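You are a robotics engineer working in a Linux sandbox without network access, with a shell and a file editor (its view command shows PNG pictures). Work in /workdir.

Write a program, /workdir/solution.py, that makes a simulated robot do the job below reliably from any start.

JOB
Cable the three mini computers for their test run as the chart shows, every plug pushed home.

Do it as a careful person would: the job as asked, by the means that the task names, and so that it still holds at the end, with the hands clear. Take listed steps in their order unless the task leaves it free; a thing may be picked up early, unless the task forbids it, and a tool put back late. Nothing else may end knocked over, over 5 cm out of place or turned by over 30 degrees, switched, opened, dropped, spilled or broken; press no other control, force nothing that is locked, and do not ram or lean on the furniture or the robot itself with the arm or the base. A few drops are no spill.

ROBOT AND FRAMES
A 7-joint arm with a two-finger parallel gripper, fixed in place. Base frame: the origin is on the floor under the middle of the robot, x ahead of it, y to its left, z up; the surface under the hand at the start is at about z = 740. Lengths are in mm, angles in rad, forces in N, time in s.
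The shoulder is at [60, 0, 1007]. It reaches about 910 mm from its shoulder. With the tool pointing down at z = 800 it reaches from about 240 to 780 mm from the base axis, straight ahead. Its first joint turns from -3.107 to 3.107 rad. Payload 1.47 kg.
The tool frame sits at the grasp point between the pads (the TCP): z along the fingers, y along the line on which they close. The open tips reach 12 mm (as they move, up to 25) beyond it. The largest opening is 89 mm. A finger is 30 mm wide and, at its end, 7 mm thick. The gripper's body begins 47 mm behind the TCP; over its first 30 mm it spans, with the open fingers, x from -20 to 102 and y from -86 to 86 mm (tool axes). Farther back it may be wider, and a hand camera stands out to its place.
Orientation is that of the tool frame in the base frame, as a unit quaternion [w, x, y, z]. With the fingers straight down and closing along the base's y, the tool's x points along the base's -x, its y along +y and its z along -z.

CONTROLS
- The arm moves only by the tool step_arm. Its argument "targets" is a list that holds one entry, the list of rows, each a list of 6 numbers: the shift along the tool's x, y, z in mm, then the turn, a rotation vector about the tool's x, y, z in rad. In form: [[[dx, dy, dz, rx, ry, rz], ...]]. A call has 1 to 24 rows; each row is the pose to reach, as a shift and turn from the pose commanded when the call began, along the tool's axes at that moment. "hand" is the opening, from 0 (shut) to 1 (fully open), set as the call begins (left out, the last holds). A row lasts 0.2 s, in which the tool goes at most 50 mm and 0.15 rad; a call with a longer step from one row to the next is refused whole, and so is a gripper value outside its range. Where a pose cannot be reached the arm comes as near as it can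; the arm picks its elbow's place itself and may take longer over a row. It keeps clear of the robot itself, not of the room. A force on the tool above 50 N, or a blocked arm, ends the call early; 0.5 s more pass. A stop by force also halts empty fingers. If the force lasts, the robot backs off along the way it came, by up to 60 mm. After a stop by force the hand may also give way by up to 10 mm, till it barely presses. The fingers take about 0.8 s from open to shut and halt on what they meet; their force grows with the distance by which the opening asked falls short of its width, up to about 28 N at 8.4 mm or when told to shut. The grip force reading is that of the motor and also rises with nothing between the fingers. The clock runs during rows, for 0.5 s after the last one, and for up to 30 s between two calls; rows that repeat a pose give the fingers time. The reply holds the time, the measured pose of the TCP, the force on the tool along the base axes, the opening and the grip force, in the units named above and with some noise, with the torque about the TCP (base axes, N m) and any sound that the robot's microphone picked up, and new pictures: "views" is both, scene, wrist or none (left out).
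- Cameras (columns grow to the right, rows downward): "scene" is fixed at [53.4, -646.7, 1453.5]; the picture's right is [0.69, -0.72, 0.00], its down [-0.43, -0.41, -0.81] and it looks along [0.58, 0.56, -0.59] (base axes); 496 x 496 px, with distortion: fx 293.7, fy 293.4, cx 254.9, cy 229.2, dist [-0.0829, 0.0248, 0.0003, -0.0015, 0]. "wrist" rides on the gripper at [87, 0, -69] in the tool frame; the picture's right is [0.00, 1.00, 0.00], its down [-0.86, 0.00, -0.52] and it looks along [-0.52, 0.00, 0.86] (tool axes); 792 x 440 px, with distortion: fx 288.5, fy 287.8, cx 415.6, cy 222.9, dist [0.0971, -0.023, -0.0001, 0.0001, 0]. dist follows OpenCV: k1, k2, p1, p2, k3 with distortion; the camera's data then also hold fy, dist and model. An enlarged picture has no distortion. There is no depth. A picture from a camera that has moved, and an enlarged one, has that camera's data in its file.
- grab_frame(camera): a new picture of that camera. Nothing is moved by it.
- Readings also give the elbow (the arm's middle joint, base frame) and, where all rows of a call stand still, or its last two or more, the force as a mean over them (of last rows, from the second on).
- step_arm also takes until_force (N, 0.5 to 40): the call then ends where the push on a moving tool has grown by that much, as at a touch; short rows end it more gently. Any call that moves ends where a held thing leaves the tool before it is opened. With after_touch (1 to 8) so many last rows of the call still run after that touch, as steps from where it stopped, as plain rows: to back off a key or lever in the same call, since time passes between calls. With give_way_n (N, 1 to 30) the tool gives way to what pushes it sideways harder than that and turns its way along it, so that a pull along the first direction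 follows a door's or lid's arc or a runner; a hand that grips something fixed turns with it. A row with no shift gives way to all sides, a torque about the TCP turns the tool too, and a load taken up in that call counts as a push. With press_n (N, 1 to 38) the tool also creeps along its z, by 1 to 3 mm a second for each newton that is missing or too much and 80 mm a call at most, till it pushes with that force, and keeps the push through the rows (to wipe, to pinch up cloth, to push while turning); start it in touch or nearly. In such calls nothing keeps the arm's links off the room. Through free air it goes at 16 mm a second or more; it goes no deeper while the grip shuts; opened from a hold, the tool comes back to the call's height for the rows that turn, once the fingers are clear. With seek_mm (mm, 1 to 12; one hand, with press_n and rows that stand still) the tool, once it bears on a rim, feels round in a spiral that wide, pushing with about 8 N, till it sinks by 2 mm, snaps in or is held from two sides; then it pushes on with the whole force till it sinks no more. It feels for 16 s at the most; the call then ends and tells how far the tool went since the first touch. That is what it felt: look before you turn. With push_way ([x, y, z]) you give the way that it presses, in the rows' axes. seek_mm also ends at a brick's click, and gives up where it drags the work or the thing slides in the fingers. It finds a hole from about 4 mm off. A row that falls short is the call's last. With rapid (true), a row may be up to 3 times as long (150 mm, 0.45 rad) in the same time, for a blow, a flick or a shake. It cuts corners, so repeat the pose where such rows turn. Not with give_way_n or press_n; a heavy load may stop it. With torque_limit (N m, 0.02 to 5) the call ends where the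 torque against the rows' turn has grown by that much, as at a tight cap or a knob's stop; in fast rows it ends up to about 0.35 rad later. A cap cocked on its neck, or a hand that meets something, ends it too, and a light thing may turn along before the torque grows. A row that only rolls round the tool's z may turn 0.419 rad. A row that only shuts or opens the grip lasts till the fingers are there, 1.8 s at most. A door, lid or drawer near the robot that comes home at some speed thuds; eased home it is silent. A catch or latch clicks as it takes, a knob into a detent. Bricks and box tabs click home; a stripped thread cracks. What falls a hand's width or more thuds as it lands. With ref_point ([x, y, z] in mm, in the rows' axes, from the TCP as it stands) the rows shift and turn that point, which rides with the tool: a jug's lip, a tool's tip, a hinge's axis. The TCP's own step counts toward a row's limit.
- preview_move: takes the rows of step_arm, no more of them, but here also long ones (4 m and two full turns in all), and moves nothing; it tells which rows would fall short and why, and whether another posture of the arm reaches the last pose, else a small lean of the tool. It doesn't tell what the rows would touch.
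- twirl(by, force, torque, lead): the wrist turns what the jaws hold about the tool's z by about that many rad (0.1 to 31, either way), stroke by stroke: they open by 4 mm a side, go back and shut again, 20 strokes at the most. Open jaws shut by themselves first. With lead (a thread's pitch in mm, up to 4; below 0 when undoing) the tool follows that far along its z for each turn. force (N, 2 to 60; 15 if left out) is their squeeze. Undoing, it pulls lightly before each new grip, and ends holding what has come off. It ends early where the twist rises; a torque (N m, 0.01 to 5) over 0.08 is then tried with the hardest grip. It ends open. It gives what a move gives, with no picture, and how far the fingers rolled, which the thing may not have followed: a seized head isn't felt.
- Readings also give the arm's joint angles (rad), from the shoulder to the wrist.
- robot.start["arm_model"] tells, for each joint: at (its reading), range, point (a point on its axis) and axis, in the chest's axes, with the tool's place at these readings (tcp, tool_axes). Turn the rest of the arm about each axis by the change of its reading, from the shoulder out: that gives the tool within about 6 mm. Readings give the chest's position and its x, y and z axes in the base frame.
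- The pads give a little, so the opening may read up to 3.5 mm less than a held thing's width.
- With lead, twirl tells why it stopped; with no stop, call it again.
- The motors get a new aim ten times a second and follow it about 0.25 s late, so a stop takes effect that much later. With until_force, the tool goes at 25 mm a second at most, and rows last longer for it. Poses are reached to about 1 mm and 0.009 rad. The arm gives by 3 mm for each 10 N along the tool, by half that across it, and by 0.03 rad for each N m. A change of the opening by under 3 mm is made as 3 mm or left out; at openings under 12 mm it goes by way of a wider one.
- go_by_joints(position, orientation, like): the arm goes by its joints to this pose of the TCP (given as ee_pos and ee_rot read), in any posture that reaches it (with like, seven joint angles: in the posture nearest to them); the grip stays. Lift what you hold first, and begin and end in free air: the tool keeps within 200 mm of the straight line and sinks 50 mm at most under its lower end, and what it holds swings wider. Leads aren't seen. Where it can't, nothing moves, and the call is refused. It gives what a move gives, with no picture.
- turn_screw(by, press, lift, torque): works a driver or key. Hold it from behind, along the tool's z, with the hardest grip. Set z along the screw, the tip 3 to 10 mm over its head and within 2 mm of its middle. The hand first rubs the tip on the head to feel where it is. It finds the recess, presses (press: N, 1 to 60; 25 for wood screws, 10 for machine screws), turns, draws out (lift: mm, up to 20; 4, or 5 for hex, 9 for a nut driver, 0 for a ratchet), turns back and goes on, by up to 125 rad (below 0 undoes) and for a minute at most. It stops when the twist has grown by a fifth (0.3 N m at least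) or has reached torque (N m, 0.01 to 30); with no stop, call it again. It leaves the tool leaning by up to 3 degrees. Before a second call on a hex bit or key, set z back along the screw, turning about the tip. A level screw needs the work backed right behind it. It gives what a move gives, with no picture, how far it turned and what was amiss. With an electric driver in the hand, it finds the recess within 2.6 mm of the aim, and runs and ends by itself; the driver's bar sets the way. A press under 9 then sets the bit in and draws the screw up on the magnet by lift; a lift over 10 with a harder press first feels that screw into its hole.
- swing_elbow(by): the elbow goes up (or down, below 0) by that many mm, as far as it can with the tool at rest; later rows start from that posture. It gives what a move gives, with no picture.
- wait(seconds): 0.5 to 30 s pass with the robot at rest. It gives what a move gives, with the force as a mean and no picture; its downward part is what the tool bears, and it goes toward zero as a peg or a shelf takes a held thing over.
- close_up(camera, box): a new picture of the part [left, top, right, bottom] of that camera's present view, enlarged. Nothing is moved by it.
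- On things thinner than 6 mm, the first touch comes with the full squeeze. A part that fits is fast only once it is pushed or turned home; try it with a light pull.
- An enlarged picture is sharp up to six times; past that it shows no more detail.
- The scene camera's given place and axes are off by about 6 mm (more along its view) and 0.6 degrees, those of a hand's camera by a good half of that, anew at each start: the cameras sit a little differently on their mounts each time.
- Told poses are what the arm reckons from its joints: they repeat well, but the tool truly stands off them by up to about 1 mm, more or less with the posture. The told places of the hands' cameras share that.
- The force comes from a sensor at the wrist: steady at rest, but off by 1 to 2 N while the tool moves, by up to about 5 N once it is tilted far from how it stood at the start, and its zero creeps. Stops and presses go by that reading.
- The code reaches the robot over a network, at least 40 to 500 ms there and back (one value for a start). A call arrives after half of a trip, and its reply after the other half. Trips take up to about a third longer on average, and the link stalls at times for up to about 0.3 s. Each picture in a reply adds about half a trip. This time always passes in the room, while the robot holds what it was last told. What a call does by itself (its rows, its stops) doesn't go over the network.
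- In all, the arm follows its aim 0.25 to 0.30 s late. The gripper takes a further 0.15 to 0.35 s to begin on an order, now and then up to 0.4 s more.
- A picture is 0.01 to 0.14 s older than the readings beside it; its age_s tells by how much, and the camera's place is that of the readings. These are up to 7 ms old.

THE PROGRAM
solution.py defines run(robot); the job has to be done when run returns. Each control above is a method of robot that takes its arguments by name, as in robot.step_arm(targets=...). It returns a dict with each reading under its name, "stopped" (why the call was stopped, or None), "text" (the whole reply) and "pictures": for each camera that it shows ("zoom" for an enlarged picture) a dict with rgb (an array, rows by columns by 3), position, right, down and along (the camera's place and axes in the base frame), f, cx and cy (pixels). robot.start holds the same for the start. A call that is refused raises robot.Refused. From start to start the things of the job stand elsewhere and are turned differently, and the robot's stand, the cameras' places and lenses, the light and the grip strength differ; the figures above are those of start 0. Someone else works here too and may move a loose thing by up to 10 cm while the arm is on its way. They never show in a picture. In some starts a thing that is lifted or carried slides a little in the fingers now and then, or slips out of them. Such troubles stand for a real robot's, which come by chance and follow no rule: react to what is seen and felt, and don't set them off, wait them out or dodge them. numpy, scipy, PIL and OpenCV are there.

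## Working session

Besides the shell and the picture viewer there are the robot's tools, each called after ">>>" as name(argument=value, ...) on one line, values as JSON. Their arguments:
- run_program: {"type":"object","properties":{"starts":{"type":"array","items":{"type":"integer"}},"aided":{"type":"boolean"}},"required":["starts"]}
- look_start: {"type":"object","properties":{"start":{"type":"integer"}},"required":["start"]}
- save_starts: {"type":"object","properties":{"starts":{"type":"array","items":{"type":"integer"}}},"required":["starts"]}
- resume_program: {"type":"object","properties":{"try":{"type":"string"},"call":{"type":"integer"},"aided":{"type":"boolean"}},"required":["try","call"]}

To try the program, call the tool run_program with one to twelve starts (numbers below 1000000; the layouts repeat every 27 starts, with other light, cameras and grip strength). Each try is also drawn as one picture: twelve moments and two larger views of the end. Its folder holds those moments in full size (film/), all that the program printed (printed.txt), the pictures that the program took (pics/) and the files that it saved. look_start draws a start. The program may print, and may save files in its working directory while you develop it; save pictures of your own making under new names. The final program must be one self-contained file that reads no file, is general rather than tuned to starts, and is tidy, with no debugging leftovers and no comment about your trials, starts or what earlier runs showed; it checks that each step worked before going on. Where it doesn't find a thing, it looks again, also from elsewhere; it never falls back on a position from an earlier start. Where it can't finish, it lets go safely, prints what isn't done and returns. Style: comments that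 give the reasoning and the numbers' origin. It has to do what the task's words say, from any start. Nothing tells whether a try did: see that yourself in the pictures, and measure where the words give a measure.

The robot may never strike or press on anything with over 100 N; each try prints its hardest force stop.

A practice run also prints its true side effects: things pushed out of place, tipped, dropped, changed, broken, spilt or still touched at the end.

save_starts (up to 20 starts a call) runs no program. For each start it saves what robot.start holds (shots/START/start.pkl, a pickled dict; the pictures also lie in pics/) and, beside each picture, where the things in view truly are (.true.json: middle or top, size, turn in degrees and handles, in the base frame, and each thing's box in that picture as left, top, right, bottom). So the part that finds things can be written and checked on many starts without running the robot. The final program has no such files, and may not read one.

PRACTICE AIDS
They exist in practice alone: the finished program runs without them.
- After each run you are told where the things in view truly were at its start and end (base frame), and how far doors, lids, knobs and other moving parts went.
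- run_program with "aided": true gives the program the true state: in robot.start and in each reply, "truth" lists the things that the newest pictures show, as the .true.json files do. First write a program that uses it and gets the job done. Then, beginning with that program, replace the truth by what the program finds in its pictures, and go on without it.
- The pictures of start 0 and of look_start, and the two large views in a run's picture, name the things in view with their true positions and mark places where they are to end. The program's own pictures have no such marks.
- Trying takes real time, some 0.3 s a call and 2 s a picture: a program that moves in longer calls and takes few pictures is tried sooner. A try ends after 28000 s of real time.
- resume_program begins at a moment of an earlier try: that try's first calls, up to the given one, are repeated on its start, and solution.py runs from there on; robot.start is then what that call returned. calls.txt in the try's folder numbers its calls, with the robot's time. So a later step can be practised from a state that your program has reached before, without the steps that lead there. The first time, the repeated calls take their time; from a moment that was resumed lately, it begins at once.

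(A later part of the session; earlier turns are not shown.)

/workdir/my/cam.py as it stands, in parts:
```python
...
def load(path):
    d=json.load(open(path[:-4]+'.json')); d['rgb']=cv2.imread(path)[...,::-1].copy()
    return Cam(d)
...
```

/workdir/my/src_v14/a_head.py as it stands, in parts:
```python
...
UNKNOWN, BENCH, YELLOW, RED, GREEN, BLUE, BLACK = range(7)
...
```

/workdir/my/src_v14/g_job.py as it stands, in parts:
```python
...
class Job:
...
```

View /workdir/my/w.png

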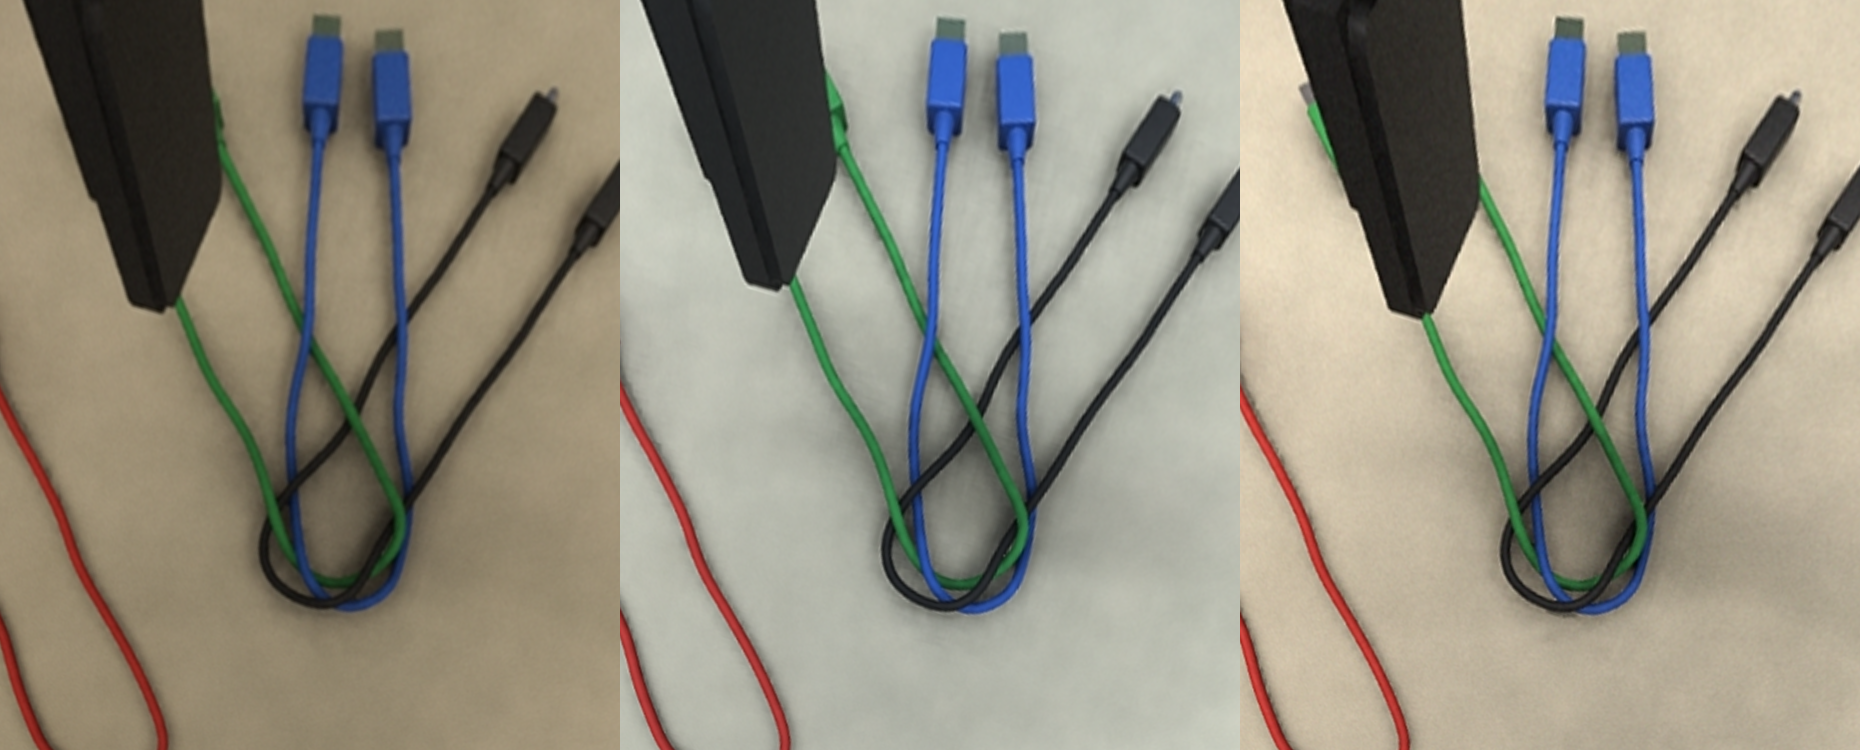

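```bash
cd /workdir/runs; for r in 035_start220 035_start247 035_start274 033_start193 032_start166; do echo == $r; grep -E "^(insert|pull_out)" $r/trace.txt | sed -E 's/Held\(//; s/<grasp[^>]*>//' | awk '{print}' | cut -c1-170 | head -24; done
```

```text
== 035_start220
insert((<red [416.4 163.8 746.9] y25 p0 r-0 s0.97 >, [-6.4 -0.  20.6], 0.08, False), NETWORK 1) -> True [0.0s]
insert((<red [513.3 107.9 746.9] y-55 p-0 r-0 s0.91 >, [-9.9  0.  25.2], 0.24, False), RED NET) -> True [0.0s]
insert((<green [521.5  28.1 746.9] y28 p0 r-0 s0.90 >, [-6.9 -0.  20.9], 0.08, False), GREEN NET) -> True [0.0s]
insert((<green [606.4  83.8 749. ] y21 p-6 r-2 s0.83 >, [-9.5  0.  25.4], 0.40, False), NETWORK 2) -> True [0.1s]
pull_out(Lead(<blue [574.6 -40.3 749.3] y-48 p-10 r-4 s0.59 > <blue [564.6 -51.7 746.9] y-47 p-0 r0 s0.62 > n79), <blue [574.6 -40.3 749.3] y-48 p-10 r-4 s0.59 >, scene) 
pull_out(Lead(<blue [525.6  62.1 746.9] y-52 p-0 r0 s0.67 > <blue [549.9 -57.1 746.9] y-55 p-0 r0 s0.71 > n79), <blue [525.6  62.1 746.9] y-52 p-0 r0 s0.67 >, scene) -> T
insert((<black [ 577.8 -256.   746.4] y24 p0 r0 s0.93 >, [-6.5  0.  21. ], 0.07, False), HUB B) -> True [0.0s]
insert((<black [ 561.8 -217.1  746.4] y26 p0 r0 s0.90 >, [-5.6 -0.  21.2], 0.08, False), GREEN 12V) -> True [0.0s]
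pull_out(Lead(<black [502.9  16.5 746.4] y-83 p0 r0 s0.39 > <black [494.8   4.2 746.4] y-80 p0 r-0 s0.63 > n79), <black [494.8   4.2 746.4] y-80 p0 r-0 s0.63 >, scene) ->
pull_out(Lead(<black [497.4  11.2 746.4] y-87 p-0 r0 s0.39 > <black [488.2   1.5 746.4] y-83 p0 r-0 s0.66 > n79), <black [488.2   1.5 746.4] y-83 p0 r-0 s0.66 >, scene) -
insert((<black [ 575.6 -368.6  746.4] y16 p0 r0 s0.94 >, [-6.6  0.  21.7], 0.08, False), HUB C) -> True [0.0s]
pull_out(Lead(<black [ 471.7 -294.1  748. ] y-6 p7 r-1 s0.66 > <black [ 615.3 -336.8  787.3] y-0 p-0 r0 s0.90 HUB C> n79), <black [ 471.7 -294.1  748. ] y-6 p7 r-1 s0.66 
insert((<black [ 317.5 -287.1  746.4] y116 p0 r0 s0.96 >, [-6.5  0.  20.9], 0.09, False), BLUE 12V) -> True [0.1s]
pull_out(Lead(<black [492.2   5.  746.4] y-80 p-0 r0 s0.34 > <black [424.7  12.9 746.4] y-78 p-0 r-0 s0.62 > n2), <black [424.7  12.9 746.4] y-78 p-0 r-0 s0.62 >, scene) 
insert((<blue [517.9   5.7 755.8] y-89 p-30 r0 s0.97 >, [-7.1 -0.  24.4], 0.08, False), NETWORK 3) -> True [0.1s]
pull_out(Lead(<blue [615.4 175.4 787.4] y-0 p-0 r0 s0.90 NETWORK 3> <blue [424.2 -39.4 746.9] y-73 p-0 r-0 s0.97 > n2), <blue [424.2 -39.4 746.9] y-73 p-0 r-0 s0.97 >, sc
insert((<blue [405.8 -54.9 746.9] y-80 p0 r-0 s0.95 >, [-7.  -0.  21.4], 0.09, False), BLUE NET) -> True [0.1s]
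insert((<yellow [523.  319.9 746.4] y11 p-0 r-0 s0.89 >, [-6.6  0.  21.7], 0.08, False), MONITOR VIDEO) -> True [0.0s]
insert((<yellow [568.9 250.4 746.4] y-24 p0 r-0 s0.90 >, [-6.9 -0.  20.7], 0.08, False), GREEN VIDEO) -> True [0.1s]
pull_out(Lead(<black [430.1 -60.5 746.4] y-117 p0 r0 s0.62 > <black [413.5 -57.8 746.4] y-136 p-0 r-0 s0.69 > n81), <black [430.1 -60.5 746.4] y-117 p0 r0 s0.62 >, scene)
pull_out(Lead(<black [400.7 -11.  746.4] y-105 p0 r0 s0.66 > <black [381.6 -10.5 746.4] y-132 p-0 r-0 s0.72 > n79), <black [400.7 -11.  746.4] y-105 p0 r0 s0.66 >, scene)
pull_out(Lead(<black [392.4  55.2 746.4] y-132 p0 r0 s0.67 > <black [377.5 -19.4 748.5] y-154 p-10 r-0 s0.75 > n2), <black [392.4  55.2 746.4] y-132 p0 r0 s0.67 >, scene)
insert((<black [381.1  10.9 746.4] y-149 p0 r0 s0.97 >, [-5.8 -0.  22.4], 0.08, False), RED 12V) -> True [0.1s]
insert((<black [403.3  -6.3 751.1] y-156 p-18 r5 s0.94 >, [ 5.8 -0.  19.9], 0.32, True), HUB A) -> False [0.0s]
== 035_start247
insert((<red [416.9 164.7 746.5] y25 p-0 r-0 s0.98 >, [-6.6 -0.  21.1], 0.08, False), NETWORK 1) -> True [0.1s]
insert((<red [508.7 108.4 746.5] y-57 p0 r-0 s0.92 >, [-13.6   0.   25.7], 0.24, False), RED NET) -> True [0.0s]
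insert((<green [503.4  66.9 746.5] y27 p-0 r-0 s0.91 >, [-6. -0. 21.], 0.08, False), NETWORK 2) -> True [0.1s]
insert((<green [607.   27.1 746.5] y-21 p0 r-0 s0.96 >, [-5.4 -0.  24.6], 0.24, False), GREEN NET) -> True [0.0s]
pull_out(Lead(<blue [561.5 -41.6 749.1] y-58 p-11 r-3 s0.63 > <blue [549.1 -50.8 746.5] y-55 p-0 r0 s0.64 > n79), <blue [561.5 -41.6 749.1] y-58 p-11 r-3 s0.63 >, scene) 
pull_out(Lead(<blue [546.2  66.8 748.5] y-51 p-8 r-3 s0.65 > <blue [540.3 -57.1 746.5] y-56 p-0 r-0 s0.71 > n78), <blue [546.2  66.8 748.5] y-51 p-8 r-3 s0.65 >, scene) -
insert((<black [ 578.9 -254.8  746. ] y23 p0 r0 s0.91 >, [-6.6  0.  20.9], 0.08, False), HUB B) -> True [0.0s]
insert((<black [ 562.7 -216.2  746. ] y25 p0 r0 s0.93 >, [-6.8  0.  21.5], 0.08, False), GREEN 12V) -> True [0.0s]
pull_out(Lead(<black [ 576.7 -367.5  746. ] y16 p0 r-0 s0.95 > <black [ 546.7 -429.   746. ] y17 p0 r0 s0.00 > n84), <black [ 546.7 -429.   746. ] y17 p0 r0 s0.00 >, scen
insert((<black [ 521.2 -437.5  746. ] y13 p0 r0 s0.67 >, [-19.2  -0.   33.9], 0.40, False), BLUE 12V) -> True [0.1s]
insert((<black [ 558.7 -425.6  746. ] y-56 p0 r0 s0.93 >, [ 6.3  0.  25.9], 0.32, True), HUB C) -> True [0.0s]
pull_out(Lead(<blue [528.6  77.2 751.5] y-31 p-10 r6 s0.77 > <blue [480.2  45.3 752.7] y-86 p-13 r-16 s0.90 > n78), <blue [480.2  45.3 752.7] y-86 p-13 r-16 s0.90 >, scen
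insert((<blue [491.5  58.8 763.4] y-84 p-5 r-19 s0.83 >, [-6.6 -0.  25.2], 0.08, False), BLUE NET) -> False [0.2s]
pull_out(Lead(<blue [566.2 -88.5 746.5] y-56 p0 r0 s0.64 > <blue [493.5 -92.1 746.5] y-45 p2 r0 s0.83 > n2), <blue [493.5 -92.1 746.5] y-45 p2 r0 s0.83 >, scene) -> True 
pull_out(Lead(<blue [565.2 -87.8 746.5] y-56 p0 r0 s0.74 > <blue [492.5 -93.8 746.5] y-47 p-0 r0 s0.76 > n2), <blue [565.2 -87.8 746.5] y-56 p0 r0 s0.74 >, scene) -> True
insert((<blue [492.  -82.5 746.5] y-49 p-0 r0 s0.79 >, [-6.5 -0.  21.2], 0.08, False), BLUE NET) -> False [0.0s]
insert((<yellow [523.5 321.  746. ] y12 p-0 r0 s0.88 >, [-6.9  0.  21.8], 0.08, False), MONITOR VIDEO) -> True [0.0s]
insert((<yellow [572.1 252.2 746. ] y-22 p0 r-0 s0.84 >, [-7.3  0.  21. ], 0.08, False), GREEN VIDEO) -> True [0.1s]
pull_out(Lead(<blue [558.2 -76.8 746.5] y-54 p-0 r0 s0.83 > <blue [447.2 -30.1 746.5] y-56 p-0 r0 s0.73 > n2), <blue [447.2 -30.1 746.5] y-56 p-0 r0 s0.73 >, scene) -> Tr
pull_out(Lead(<black [493.2 -64.3 746. ] y-36 p-0 r-0 s0.43 > <black [380.7 113.5 746. ] y98 p0 r0 s0.00 > n35), <black [380.7 113.5 746. ] y98 p0 r0 s0.00 >, scene) -> T
pull_out(Lead(<blue [598.1 -72.1 746.5] y-43 p-0 r0 s0.79 > <blue [447.8 -24.7 746.5] y-176 p-10 r0 s0.84 > n2), <blue [447.8 -24.7 746.5] y-176 p-10 r0 s0.84 >, scene) -
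insert((<blue [472.1 -36.5 750.8] y170 p-12 r-9 s0.72 >, [-5.8  0.  19.5], 0.08, False), BLUE NET) -> False [0.0s]
pull_out(Lead(<blue [602.8 -91.3 746.5] y-38 p-0 r0 s0.78 > <blue [438.  -40.2 746.5] y-173 p-13 r0 s0.77 > n2), <blue [438.  -40.2 746.5] y-173 p-13 r0 s0.77 >, scene) -
pull_out(Lead(<blue [593.4 -85.9 746.5] y-53 p-0 r0 s0.76 > <blue [446.6 -33.2 746.5] y-160 p-11 r0 s0.79 > n2), <blue [446.6 -33.2 746.5] y-160 p-11 r0 s0.79 >, scene) -
== 035_start274
insert((<red [416.9 164.8 746.6] y25 p-0 r-0 s0.97 >, [-6.3 -0.  20.5], 0.08, False), NETWORK 1) -> True [0.0s]
pull_out(Lead(<red [615.8 248.8 787.1] y0 p0 r0 s0.90 NETWORK 1> <red [436.3 140.6 746.6] y-56 p-0 r0 s0.90 > n78), <red [436.3 140.6 746.6] y-56 p-0 r0 s0.90 >, scene) -
insert((<red [415.  131.5 746.6] y-93 p0 r-0 s0.90 >, [-6.2 -0.  21.3], 0.08, False), RED NET) -> True [0.0s]
insert((<green [522.8  29.8 746.6] y29 p0 r-0 s0.98 >, [-6.6  0.  21. ], 0.08, False), GREEN NET) -> True [0.0s]
insert((<green [607.7  86.9 746.6] y23 p-0 r0 s0.82 >, [-5.5  0.  28. ], 0.40, False), NETWORK 2) -> True [0.1s]
pull_out(Lead(<blue [577.7 -39.7 749.6] y-48 p-12 r-6 s0.63 > <blue [567.4 -50.7 746.6] y-47 p-0 r-0 s0.66 > n79), <blue [577.7 -39.7 749.6] y-48 p-12 r-6 s0.63 >, scene)
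insert((<blue [567.5 -47.3 746.6] y-47 p-0 r-0 s0.96 >, [-6.2  0.  24.7], 0.08, False), BLUE NET) -> True [0.1s]
pull_out(Lead(<blue [605.8 -54.4 746.6] y-48 p-0 r0 s0.82 > <blue [ 616.6 -132.1  787.1] y0 p0 r0 s0.90 BLUE NET> n2), <blue [605.8 -54.4 746.6] y-48 p-0 r0 s0.82 >, scen
pull_out(Lead(<blue [507.  -75.5 746.6] y-48 p-0 r-0 s0.89 > <blue [ 616.6 -132.1  787.1] y0 p0 r0 s0.90 BLUE NET> n2), <blue [507.  -75.5 746.6] y-48 p-0 r-0 s0.89 >, sc
pull_out(Lead(<blue [585.2  10.3 749.9] y28 p-6 r8 s0.76 > <blue [ 616.6 -132.1  787.1] y0 p0 r0 s0.90 BLUE NET> n78), <blue [585.2  10.3 749.9] y28 p-6 r8 s0.76 >, scene
insert((<yellow [523.3 321.4 746.1] y11 p0 r-0 s0.92 >, [-6.3 -0.  21.2], 0.07, False), MONITOR VIDEO) -> True [0.0s]
insert((<yellow [569.6 252.6 746.1] y-23 p0 r-0 s0.88 >, [-6.4  0.  21.6], 0.08, False), GREEN VIDEO) -> True [0.1s]
insert((<black [ 579.4 -254.3  746.1] y23 p0 r0 s0.93 >, [-6.   0.  20.8], 0.08, False), HUB C) -> True [0.0s]
insert((<black [ 564.5 -215.6  746.1] y32 p0 r0 s0.90 >, [-5.7  0.  21.1], 0.08, False), BLUE 12V) -> True [0.0s]
insert((<black [ 484.1 -128.9  746.1] y-107 p0 r-0 s0.91 >, [ 5.8 -0.  27. ], 0.32, True), HUB A) -> True [0.1s]
insert((<black [ 534.2 -170.8  747.8] y-95 p-9 r0 s0.96 >, [-6.   0.  19.1], 0.08, False), RED 12V) -> False [0.0s]
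insert((<black [500.1 -62.7 764.2] y-1 p22 r1 s0.79 >, [-6.6  0.  24.5], 0.08, False), RED 12V) -> True [0.1s]
pull_out(Lead(<black [ 498.7 -369.8  746.1] y16 p-0 r0 s0.76 > <black [ 510.  -410.2  746.1] y16 p0 r0 s0.87 > n79), <black [ 510.  -410.2  746.1] y16 p0 r0 s0.87 >, scen
insert((<black [ 497.9 -400.   746.1] y24 p0 r-0 s0.94 >, [-6.2  0.  21.4], 0.08, False), HUB B) -> True [0.0s]
pull_out(Lead(<black [ 560.6 -219.4  746.1] y-4 p0 r-0 s0.81 > <black [ 617.  -299.2  787.1] y0 p0 r0 s0.90 HUB B> n78), <black [ 560.6 -219.4  746.1] y-4 p0 r-0 s0.81 >,
pull_out(Lead(<black [ 496.8 -164.   746.1] y28 p0 r0 s0.88 > <black [ 617.  -299.2  787.1] y0 p0 r0 s0.90 HUB B> n79), <black [ 496.8 -164.   746.1] y28 p0 r0 s0.88 >, s
insert((<black [ 494.6 -147.1  746.1] y57 p0 r0 s0.97 >, [-6.1  0.  21.5], 0.08, False), GREEN 12V) -> True [0.1s]
pull_out(Lead(<blue [615.3  27.7 755. ] y62 p6 r0 s0.60 > <blue [ 616.6 -132.1  787.1] y0 p0 r0 s0.90 BLUE NET> n2), <blue [615.3  27.7 755. ] y62 p6 r0 s0.60 >, scene) -
pull_out(Lead(<blue [ 616.6 -132.1  787.1] y0 p0 r0 s0.90 BLUE NET> <blue [565.1 -17.6 786.4] y91 p0 r0 s0.00 > n21), <blue [565.1 -17.6 786.4] y91 p0 r0 s0.00 >, scene) 
== 033_start193
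insert((<red [416.5 163.6 746.5] y25 p0 r-0 s0.98 >, [-6.4 -0.  20.7], 0.08, False), NETWORK 1) -> True [0.1s]
pull_out(Lead(<red [615.7 246.9 787. ] y-0 p-0 r0 s0.90 NETWORK 1> <red [491.8 183.5 746.5] y-56 p0 r0 s0.91 > n79), <red [491.8 183.5 746.5] y-56 p0 r0 s0.91 >, scene) -
insert((<red [497.4 164.8 746.5] y-65 p-0 r-0 s0.97 >, [-6.8 -0.  20.5], 0.08, False), RED NET) -> True [0.0s]
insert((<green [522.1  28.1 746.5] y28 p0 r0 s0.90 >, [-6.9  0.  21.1], 0.08, False), GREEN NET) -> True [0.0s]
insert((<green [607.   84.3 748.2] y22 p-3 r1 s0.88 >, [-6.5 -0.  24.6], 0.40, False), NETWORK 2) -> True [0.1s]
pull_out(Lead(<blue [576.2 -40.9 749.5] y-51 p-11 r-8 s0.62 > <blue [566.  -51.9 746.5] y-49 p-0 r-0 s0.67 > n79), <blue [576.2 -40.9 749.5] y-51 p-11 r-8 s0.62 >, scene)
pull_out(Lead(<blue [414.9 -38.3 750.3] y-61 p-14 r-6 s0.62 > <blue [543.  -73.5 746.5] y-60 p-0 r-0 s0.69 > n79), <blue [414.9 -38.3 750.3] y-61 p-14 r-6 s0.62 >, scene)
insert((<blue [360.  -40.4 751. ] y-101 p-14 r19 s0.97 >, [-6.1 -0.  20.4], 0.08, False), BLUE NET) -> True [0.1s]
insert((<blue [ 498.6 -121.7  746.5] y-60 p-0 r-0 s0.96 >, [-6.1 -0.  21.1], 0.08, False), NETWORK 3) -> True [0.1s]
insert((<black [ 578.  -256.1  746. ] y24 p0 r0 s0.92 >, [-6.4 -0.  20.9], 0.08, False), HUB B) -> True [0.0s]
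insert((<black [ 562.  -217.1  746. ] y25 p0 r0 s0.93 >, [-6.2  0.  21.3], 0.08, False), GREEN 12V) -> True [0.0s]
insert((<black [458.4 -82.9 746. ] y-118 p-0 r0 s0.98 >, [-6.6 -0.  21.6], 0.08, False), RED 12V) -> True [0.1s]
pull_out(Lead(<black [497.5 139.1 752.9] y111 p-14 r-13 s0.40 > <black [615.7  47.9 787. ] y-0 p-0 r0 s0.90 RED 12V> n2), <black [497.5 139.1 752.9] y111 p-14 r-13 s0.40 
insert((<black [493.6 143.  761.9] y111 p-14 r-5 s0.49 >, [-5.9 -0.  27.1], 0.08, False), HUB A) -> False [0.0s]
pull_out(Lead(<black [425.7  78.6 753.1] y111 p-23 r-18 s0.88 > <black [615.7  47.9 787. ] y-0 p-0 r0 s0.90 RED 12V> n2), <black [425.7  78.6 753.1] y111 p-23 r-18 s0.88 
pull_out(Lead(<black [426.3  79.  753.2] y111 p-22 r-20 s0.88 > <black [615.7  47.9 787. ] y-0 p-0 r0 s0.90 RED 12V> n2), <black [426.3  79.  753.2] y111 p-22 r-20 s0.88 
insert((<yellow [523.3 320.  746. ] y12 p-0 r0 s0.91 >, [-6.1 -0.  21.7], 0.08, False), MONITOR VIDEO) -> True [0.0s]
insert((<yellow [572.3 251.6 746. ] y-22 p0 r-0 s0.83 >, [-6.3  0.  21.1], 0.09, False), GREEN VIDEO) -> True [0.1s]
insert((<black [ 575.4 -368.9  746. ] y15 p0 r0 s0.95 >, [-6.4 -0.  21. ], 0.08, False), HUB C) -> True [0.0s]
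pull_out(Lead(<black [ 470.6 -300.5  746. ] y-4 p0 r0 s0.74 > <black [ 615.6 -337.   787.1] y-0 p-0 r0 s0.90 HUB C> n79), <black [ 470.6 -300.5  746. ] y-4 p0 r0 s0.74 >,
insert((<black [ 319.7 -296.2  746. ] y116 p0 r0 s0.96 >, [-6.4  0.  21.4], 0.08, False), BLUE 12V) -> True [0.0s]
pull_out(Lead(<black [442.6  98.7 751.9] y100 p-12 r15 s0.69 > <black [615.7  47.9 787. ] y-0 p-0 r0 s0.90 RED 12V> n2), <black [442.6  98.7 751.9] y100 p-12 r15 s0.69 >,
insert((<black [442.8  93.6 746. ] y109 p-0 r0 s0.95 >, [-6.5  0.  21.4], 0.08, False), HUB A) -> False [0.0s]
insert((<black [420.5  14.3 746. ] y121 p-0 r-0 s0.96 >, [-6.3  0.  21.1], 0.08, False), HUB A) -> False [0.0s]
== 032_start166
insert((<red [416.7 164.9 746.4] y25 p-0 r-0 s0.97 >, [-6.5  0.  21. ], 0.08, False), NETWORK 1) -> True [0.0s]
pull_out(Lead(<red [615.9 248.5 786.9] y0 p0 r0 s0.90 NETWORK 1> <red [486.2 186.3 746.4] y-57 p-0 r0 s0.92 > n78), <red [486.2 186.3 746.4] y-57 p-0 r0 s0.92 >, scene) -
insert((<red [490.1 172.3 746.4] y-71 p-0 r-0 s0.98 >, [-6.7 -0.  20.8], 0.08, False), RED NET) -> True [0.0s]
insert((<green [522.2  29.2 746.4] y28 p0 r0 s0.91 >, [-6.1  0.  20.7], 0.07, False), GREEN NET) -> True [0.1s]
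insert((<green [607.2  87.3 748.5] y22 p-3 r1 s0.83 >, [-5.9 -0.  25. ], 0.40, False), NETWORK 2) -> True [0.1s]
pull_out(Lead(<blue [577.2 -40.2 748.9] y-48 p-10 r-5 s0.62 > <blue [566.9 -51.1 746.4] y-45 p0 r-0 s0.66 > n79), <blue [577.2 -40.2 748.9] y-48 p-10 r-5 s0.62 >, scene) 
pull_out(Lead(<blue [577.1 -40.2 749. ] y-47 p-10 r-4 s0.62 > <blue [567.  -51.4 746.4] y-47 p-0 r-0 s0.67 > n79), <blue [577.1 -40.2 749. ] y-47 p-10 r-4 s0.62 >, scene)
insert((<blue [575.3 -40.9 749.4] y-50 p-9 r-9 s0.61 >, [-18.8  -0.   31.2], 0.40, False), NETWORK 3) -> True [0.1s]
pull_out(Lead(<blue [615.9 176.5 786.9] y0 p0 r0 s0.90 NETWORK 3> <blue [415.5 -30.9 746.4] y-71 p-0 r0 s0.96 > n78), <blue [415.5 -30.9 746.4] y-71 p-0 r0 s0.96 >, scene
pull_out(Lead(<blue [615.9 176.5 786.9] y0 p0 r0 s0.90 NETWORK 3> <blue [471.4  -2.1 746.4] y-83 p-0 r-0 s0.89 > n78), <blue [471.4  -2.1 746.4] y-83 p-0 r-0 s0.89 >, sce
insert((<black [ 578.5 -254.7  745.9] y24 p0 r0 s0.89 >, [-6.   0.  21.2], 0.08, False), HUB B) -> True [0.0s]
insert((<black [ 562.3 -215.9  745.9] y26 p-0 r0 s0.91 >, [-6.8 -0.  20.8], 0.08, False), GREEN 12V) -> True [0.0s]
pull_out(Lead(<black [437.2  52.7 745.9] y-86 p0 r0 s0.85 > <black [372.   52.5 745.9] y-131 p-0 r0 s0.91 > n81), <black [372.   52.5 745.9] y-131 p-0 r0 s0.91 >, scene) 
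pull_out(Lead(<black [480.3  29.3 745.9] y-71 p-0 r0 s0.80 > <black [375.6  53.8 745.9] y-108 p-0 r0 s0.92 > n2), <black [375.6  53.8 745.9] y-108 p-0 r0 s0.92 >, scene) 
insert((<black [370.8  47.8 745.9] y-134 p-0 r0 s0.91 >, [ 6.7  0.  27.2], 0.31, True), HUB A) -> True [0.1s]
pull_out(Lead(<black [ 616.1 -263.6  787. ] y0 p0 r0 s0.90 HUB A> <black [ 566.2 -303.5  780.4] y-42 p-0 r0 s0.00 > n84), <black [ 566.2 -303.5  780.4] y-42 p-0 r0 s0.00 
pull_out(Lead(<black [ 616.1 -263.6  787. ] y0 p0 r0 s0.90 HUB A> <black [ 570.9 -302.6  783.4] y-42 p-0 r0 s0.00 > n84), <black [ 570.9 -302.6  783.4] y-42 p-0 r0 s0.00 
insert((<yellow [523.5 321.2 745.9] y11 p0 r-0 s0.91 >, [-6.3 -0.  21.5], 0.09, False), MONITOR VIDEO) -> True [0.0s]
insert((<yellow [568.3 252.7 745.9] y-24 p0 r-0 s0.88 >, [-6.4  0.  21. ], 0.08, False), GREEN VIDEO) -> True [0.1s]
insert((<black [ 576.4 -367.5  745.9] y15 p0 r-0 s0.94 >, [-6.7 -0.  21.5], 0.08, False), HUB C) -> True [0.0s]
pull_out(Lead(<black [ 469.4 -302.1  748.7] y-2 p9 r5 s0.63 > <black [ 616.1 -335.6  787. ] y0 p0 r0 s0.90 HUB C> n79), <black [ 469.4 -302.1  748.7] y-2 p9 r5 s0.63 >, s
insert((<black [ 458.4 -259.1  745.9] y48 p-0 r0 s0.94 >, [-6.8 -0.  21.3], 0.08, False), BLUE 12V) -> True [0.0s]
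pull_out(Lead(<blue [615.9 176.5 786.9] y0 p0 r0 s0.90 NETWORK 3> <blue [610.5 -95.3 746.4] y-47 p-0 r-0 s0.87 > n79), <blue [610.5 -95.3 746.4] y-47 p-0 r-0 s0.87 >, sce
pull_out(Lead(<blue [615.9 176.5 786.9] y0 p0 r0 s0.90 NETWORK 3> <blue [555.9 -98.8 746.4] y-46 p0 r0 s0.74 > n78), <blue [555.9 -98.8 746.4] y-46 p0 r0 s0.74 >, scene) 
```

```bash
cd /workdir/my; cat tops.py st.py tr.py pic.py
```

```text
# tops.py RUN n n n ... : top views side by side (3 per row)
import cv2,numpy as np,sys,glob
d=glob.glob('/workdir/runs/'+sys.argv[1]+'*')[0]
ims=[cv2.imread(f'{d}/top_{int(n):03d}.png') for n in sys.argv[2:]]
ims=[cv2.resize(i,(600,int(600*i.shape[0]/i.shape[1])),interpolation=cv2.INTER_AREA) for i in ims]
h=max(i.shape[0] for i in ims); ims=[np.pad(i,((0,h-i.shape[0]),(0,0),(0,0))) for i in ims]
while len(ims)%3: ims.append(ims[0]*0)
cv2.imwrite('w.png',np.vstack([np.hstack(ims[k:k+3]) for k in range(0,len(ims),3)]))
# st.py RUN a b: compact story: leads found, options, handles
import sys,re,glob
d=glob.glob('/workdir/runs/'+sys.argv[1]+'*')[0]; a,b=int(sys.argv[2]),int(sys.argv[3]); n=0
def sh(l):
    l=re.sub(r'(\d)\.\d+(?=[ \]])',r'\1',l); l=re.sub(r'(\d)\.(?=[ \]])',r'\1',l); l=re.sub(r' p-?\d r-?\d ',' ',l); l=re.sub(r' +',' ',l).replace('[ ','[').replace(' ]',']').replace(' >','>')
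    l=re.sub(r'<(\w)\w+ \[[^\]]*\] y\S+ s\S+ ([A-Z][A-Z0-9 ]+)>',lambda m:m[0] if 'SIDE' in m[2] else '<'+m[2]+'>',l)
    return re.sub(r' \[\d+\.\ds\]$','',l)
for l in open(d+'/trace.txt'):
    m=re.match(r'\s+#(\d+)',l); l=l.rstrip()
    if m: n=int(m[1]); continue
    if not a<=n<=b: continue
    if l.startswith('take_stock'):
        t=l[l.index('(scene, (')+9:]; leads=re.findall(r'Lead\((.*?n\d+)\)',t)
        if '(2, 3' in l and len(leads)>2: print(n,'ALL',len(leads),'leads')
        else: print(n,'ALL' if '(2, 3' in l else 'near',*map(sh,leads))
    elif l.startswith('choose'): print(n,'==',l[l.index('-> (')+4:].split(',')[0])
    elif l.startswith('best_option'): print(n,'  opt',sh(l[l.index('scene) ->')+9:])[:110])
    elif l.startswith('take('): print(n,'  take',sh(l[5:l.index(') ->')])[:90],'FAIL'*('-> None' in l))
    elif l.startswith('is_buried') and 'True' in l: print(n,'  buried')
    elif l.startswith(('insert','pull_out','recover','put_down','press_again','inspect','unplug')): print(n,' ',l[:l.index('(')],re.sub(r' \[.*','',l.rpartition('->')[2]))
import sys,re
# tr.py run a b [all]: trace lines between calls a and b; survey moves are left out
d,a,b=sys.argv[1],int(sys.argv[2]),int(sys.argv[3]); n=0; mode=sys.argv[4] if len(sys.argv)>4 else ''
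import glob
d=glob.glob('/workdir/runs/'+d+'*')[0]
for l in open(d+'/trace.txt'):
    m=re.match(r'\s+#(\d+)',l)
    if m: n=int(m[1])
    if not a<=n<=b: continue
    if m and (mode=='top' or ("'hand': 1.0" in l and mode!='all')): continue
    if l.startswith(('pick(','choose')) and mode!='all': continue
    l=l.rstrip().replace("np.float64","").replace("the force on the tool changed by as much a","FORCE").replace("stopped in row","@").replace("until_force","u").replace("'","").replace("the tool went since the first touch","went").replace('      #','#').replace(' step','')
    if l.startswith('best_option'): l='option '+l[l.index('scene) ->')+9:]
    l=re.sub(r'^(insert|put_down)\(\(<[^>]*>, ',r'\1(',l); l=re.sub(r'\) -> \(<[^>]*>, ',') -> (',l) if l.startswith('take(') else l
    l=re.sub(r"stops so far.*","",l)
    print(re.sub(r' \[\d+\.\ds\]$','',l)[:250])
# pic.py RUN n n n.. : wrist pictures of these calls (or the next that has one) -> w.png
import sys,glob,pickle,cv2,numpy as np
d=glob.glob('/workdir/runs/'+sys.argv[1]+'*')[0]; want=sorted(map(int,sys.argv[2:])); f=open(d+'/log.pkl','rb'); n=-1; ims=[]
while want:
    name,kw,r=pickle.load(f); n+=1
    if n>=want[0] and r['pictures'].get('wrist'):
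        im=cv2.imdecode(r['pictures']['wrist']['rgb'],1)[...,::-1].copy(); cv2.putText(im,str(n),(5,20),0,0.7,(0,0,255),2); ims.append(im); want.pop(0)
while len(ims)%2: ims.append(ims[0]*0)
cv2.imwrite('w.png',np.vstack([np.hstack(ims[k:k+2]) for k in range(0,len(ims),2)]))
```

```bash
cd /workdir/my; python3 - <<'E'
import pickle
for r in ('035_start220','035_start247','035_start274','035_start102'):
    n,k,s=pickle.load(open(f'/workdir/runs/{r}/log.pkl','rb')); print(r,s['pictures']['wrist']['f'],s['ee_pos'])
E
cat > exp4.py <<'E'

# experiment: forced order
_cov=Job.covering
_ORD=[None]
def _rank(colour,link=None,lead=None,job=None):
    if colour==BLACK:
        woven = (link.right=='HUB A') if link else np.mean(lead.path[:,1])>job.rail.state[1]-110
        return _ORD[0].index('k') if woven else 9
    return _ORD[0].index({RED:'r',GREEN:'g',BLUE:'b',YELLOW:'y'}[colour])
def _cov2(job,link,lead):
    return _cov(job,link,lead)+10*(_rank(link.colour,link=link)>_rank(lead.colour,lead=lead,job=job))
Job.covering=_cov2
STEPS=26
_run2=run
def run(robot):
    f=robot.start['pictures']['wrist']['f']
    _ORD[0]=min(VARIANTS.items(),key=lambda kv:abs(kv[0]-f))[1]; print('order',_ORD[0])
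    _run2(robot)
E
cat build.sh
```

```text
035_start220 288.5 [412.2, 210.9, 1056.7]
035_start247 288.5 [391.3, 23.2, 1087.8]
035_start274 288.5 [405.2, 288.8, 1062.5]
035_start102 288.5 [230.1, -375.1, 1030.8]
#!/bin/bash
# build.sh [dev]: concatenates the sources into solution.py
cd /workdir/my
python3 - "$@" <<'P'
import glob,sys
s='\n\n'.join(open(f).read().rstrip('\n')+'\n' for f in sorted(glob.glob('src/*.py')))
if len(sys.argv)>1: s+='\nINHAND = %s\n'%('inhand' in sys.argv)+open('debug.py').read()
open('/workdir/solution.py','w').write(s); print(len(s.splitlines()),'lines')
P
```

```bash
cd /workdir/my; sed -i "s/f=robot.start\['pictures'\]\['wrist'\]\['f'\]/f=robot.start['ee_pos'][1]/" exp4.py; ./build.sh dev; (cat exp4.py; echo "VARIANTS={210.9:'rbgky',23.2:'rbkgy',288.8:'bgkry'}") >> ../solution.py; python3 -c "import ast;ast.parse(open('/workdir/solution.py').read())"
```

```text
1785 lines
```

>>> run_program(starts=[220,247,274])

```text
start 220: the program ran to its end; ended at 1660 s after 497 calls; force stops 0; side effects: none; picture: runs/036_start220/film.png
truly, at the start (base frame, mm): yellow video lead middle [402.0, 275.0, 743.0]; yellow video plug middle [522.0, 321.0, 746.0], turned -78.0 degrees; yellow video plug middle [531.0, 280.0, 746.0], turned -78.0 degrees; red network lead middle [320.0, 95.0, 743.0]; red network plug middle [418.0, 165.0, 746.0], turned -64.0 degrees; red network plug middle [436.0, 128.0, 746.0], turned -64.0 degrees; green network lead middle [407.0, -5.0, 748.0]; green network plug middle [503.0, 68.0, 747.0], turned -62.0 degrees; green network plug middle [523.0, 30.0, 746.0], turned -62.0 degrees; blue network lead middle [404.0, -37.0, 746.0]; blue network plug middle [525.0, -26.0, 747.0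], turned -94.0 degrees; blue network plug middle [519.0, -54.0, 747.0], turned -87.0 degrees; black power lead middle [394.0, -61.0, 746.0]; black power plug middle [503.0, -110.0, 746.0], turned -124.0 degrees; black power plug middle [478.0, -145.0, 746.0], turned -125.0 degrees; black power lead middle [462.0, -282.0, 743.0]
truly, at the end (base frame, mm): yellow video lead middle [402.0, 275.0, 743.0]; yellow video plug middle [522.0, 321.0, 746.0], turned -78.0 degrees; yellow video plug middle [531.0, 280.0, 746.0], turned -78.0 degrees; red network lead middle [504.0, 185.0, 764.0]; red network plug middle [617.0, 248.0, 788.0], turned -89.0 degrees; red network plug middle [617.0, 121.0, 788.0], turned -90.0 degrees; green network lead middle [550.0, 90.0, 756.0]; green network plug middle [600.0, 206.0, 748.0], turned 58.0 degrees; green network plug middle [618.0, 180.0, 748.0], turned 58.0 degrees; blue network lead middle [547.0, 19.0, 767.0]; blue network plug middle [617.0, 176.0, 788.0], turned -88.0 degrees; blue network plug middle [617.0, -132.0, 788.0], turned -92.0 degrees; black power lead middle [547.0, -18.0, 749.0]; black power plug middle [617.0, -121.0, 746.0], turned -158.0 degrees; black power plug middle [540.0, -141.0, 746.0], turned -167.0 degrees; black power lead middle [462.0, -282.0, 743.0]
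order rbgky
Not done: MONITOR VIDEO to GREEN VIDEO
Not done: NETWORK 2 to GREEN NET
Not done: RED 12V to HUB A
Not done: GREEN 12V to HUB B
Not done: BLUE 12V to HUB C
calls 497 clock 1659.5 pull_out@70 survey_all@109 press_again@180 survey_all@194 take-fail@224 pull_out@224 survey_all@238 take-fail@254 pull_out@254 survey_all@268 survey_all@288 take-fail@306 pull_out@306 survey_all@320 take-fail@336 pull_out@336 survey_all@350 survey_all@370 take-fail@386 pull_out@386 survey_all@400 take-fail@416 pull_out@416 survey_all@430 survey_all@456 take-fail@474 pull_out@474 survey_all@488 END snaps=4@488 black:A9489,A642,C722

start 247: the program ran to its end; ended at 4796 s after 774 calls; force stops 0; side effects: none; picture: runs/036_start247/film.png
truly, at the start (base frame, mm): yellow video lead middle [402.0, 275.0, 743.0]; yellow video plug middle [522.0, 321.0, 746.0], turned -78.0 degrees; yellow video plug middle [531.0, 280.0, 746.0], turned -78.0 degrees; red network lead middle [320.0, 95.0, 743.0]; red network plug middle [418.0, 165.0, 746.0], turned -64.0 degrees; red network plug middle [436.0, 128.0, 746.0], turned -64.0 degrees; green network lead middle [407.0, -5.0, 748.0]; green network plug middle [503.0, 68.0, 747.0], turned -62.0 degrees; green network plug middle [523.0, 30.0, 746.0], turned -62.0 degrees; blue network lead middle [404.0, -37.0, 746.0]; blue network plug middle [525.0, -26.0, 747.0], turned -94.0 degrees; blue network plug middle [519.0, -54.0, 747.0], turned -87.0 degrees; black power lead middle [394.0, -61.0, 746.0]; black power plug middle [503.0, -110.0, 746.0], turned -124.0 degrees; black power plug middle [478.0, -145.0, 746.0], turned -125.0 degrees; black power lead middle [462.0, -282.0, 743.0]
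truly, at the end (base frame, mm): yellow video lead middle [402.0, 275.0, 743.0]; yellow video plug middle [522.0, 321.0, 746.0], turned -78.0 degrees; yellow video plug middle [531.0, 280.0, 746.0], turned -78.0 degrees; red network lead middle [503.0, 184.0, 765.0]; red network plug middle [617.0, 248.0, 788.0], turned -89.0 degrees; red network plug middle [617.0, 121.0, 788.0], turned -90.0 degrees; green network lead middle [560.0, 41.0, 780.0]; green network plug middle [521.0, -12.0, 758.0], turned -131.0 degrees; green network plug middle [585.0, 177.0, 763.0], turned 89.0 degrees; blue network lead middle [544.0, 13.0, 783.0]; blue network plug middle [616.0, 175.0, 788.0], turned -88.0 degrees; blue network plug middle [616.0, -132.0, 788.0], turned -92.0 degrees; black power lead middle [543.0, -89.0, 780.0]; black power plug middle [614.0, 50.0, 788.0], turned -93.0 degrees; black power plug middle [615.0, -263.0, 788.0], turned -93.0 degrees; black power lead middle [462.0, -282.0, 743.0]
order rbkgy
Not done: MONITOR VIDEO to GREEN VIDEO
Not done: NETWORK 2 to GREEN NET
Not done: GREEN 12V to HUB B
Not done: BLUE 12V to HUB C
calls 774 clock 4795.5 survey_all@97 press_again@175 survey_all@189 take-fail@209 pull_out@209 pull_out@239 survey_all@253 press_again@305 flip@336 survey_all@364 pull_out@387 pull_out@405 insert-fail@445 tip@445 put_down@452 survey_all@468 flip@497 unplug@537 press_again@537 survey_all@569 survey_all@603 survey_all@645 recover@645 survey_all@659 survey_all@691 survey_all@725 survey_all@767 recover@767 END snaps=6@767 black:A39,C187,A1706

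start 274: the program ran to its end; ended at 1787 s after 577 calls; force stops 0; side effects: none; picture: runs/036_start274/film.png
truly, at the start (base frame, mm): yellow video lead middle [402.0, 275.0, 743.0]; yellow video plug middle [522.0, 321.0, 746.0], turned -78.0 degrees; yellow video plug middle [531.0, 280.0, 746.0], turned -78.0 degrees; red network lead middle [320.0, 95.0, 743.0]; red network plug middle [418.0, 165.0, 746.0], turned -64.0 degrees; red network plug middle [436.0, 128.0, 746.0], turned -64.0 degrees; green network lead middle [407.0, -5.0, 748.0]; green network plug middle [503.0, 68.0, 747.0], turned -62.0 degrees; green network plug middle [523.0, 30.0, 746.0], turned -62.0 degrees; blue network lead middle [404.0, -37.0, 746.0]; blue network plug middle [525.0, -26.0, 747.0], turned -94.0 degrees; blue network plug middle [519.0, -54.0, 747.0], turned -87.0 degrees; black power lead middle [394.0, -61.0, 746.0]; black power plug middle [503.0, -110.0, 746.0], turned -124.0 degrees; black power plug middle [478.0, -145.0, 746.0], turned -125.0 degrees; black power lead middle [462.0, -282.0, 743.0]
truly, at the end (base frame, mm): yellow video lead middle [402.0, 275.0, 743.0]; yellow video plug middle [522.0, 321.0, 746.0], turned -78.0 degrees; yellow video plug middle [531.0, 280.0, 746.0], turned -78.0 degrees; red network lead middle [309.0, 88.0, 743.0]; red network plug middle [397.0, 168.0, 746.0], turned -61.0 degrees; red network plug middle [428.0, 123.0, 746.0], turned -61.0 degrees; green network lead middle [505.0, 98.0, 752.0]; green network plug middle [438.0, 204.0, 751.0], turned 173.0 degrees; green network plug middle [617.0, 199.0, 746.0], turned 152.0 degrees; blue network lead middle [545.0, 19.0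, 762.0]; blue network plug middle [617.0, 176.0, 788.0], turned -89.0 degrees; blue network plug middle [617.0, -132.0, 788.0], turned -91.0 degrees; black power lead middle [532.0, 14.0, 749.0]; black power plug middle [615.0, -72.0, 746.0], turned -151.0 degrees; black power plug middle [533.0, -115.0, 747.0], turned -171.0 degrees; black power lead middle [462.0, -282.0, 743.0]
order bgkry
Not done: MONITOR VIDEO to GREEN VIDEO
Not done: NETWORK 1 to RED NET
Not done: NETWORK 2 to GREEN NET
Not done: RED 12V to HUB A
Not done: GREEN 12V to HUB B
Not done: BLUE 12V to HUB C
calls 577 clock 1787.1 press_again@76 survey_all@120 survey_all@152 take-fail@182 pull_out@182 survey_all@196 take-fail@212 pull_out@212 survey_all@226 survey_all@246 pull_out@268 survey_all@282 take-fail@298 pull_out@298 survey_all@312 take-fail@326 flip@326 pick-fail@326 survey_all@342 survey_all@376 pull_out@388 survey_all@402 put_down@420 pull_out@420 survey_all@434 flip@448 insert-fail@448 put_down@453 survey_all@469 flip@485 insert-fail@485 put_down@490 survey_all@506 pull_out@525 survey_all@539 take-fail@554 flip@554 pick-fail@554 survey_all@570 END snaps=2@570 black:A9692,B318,B867
```

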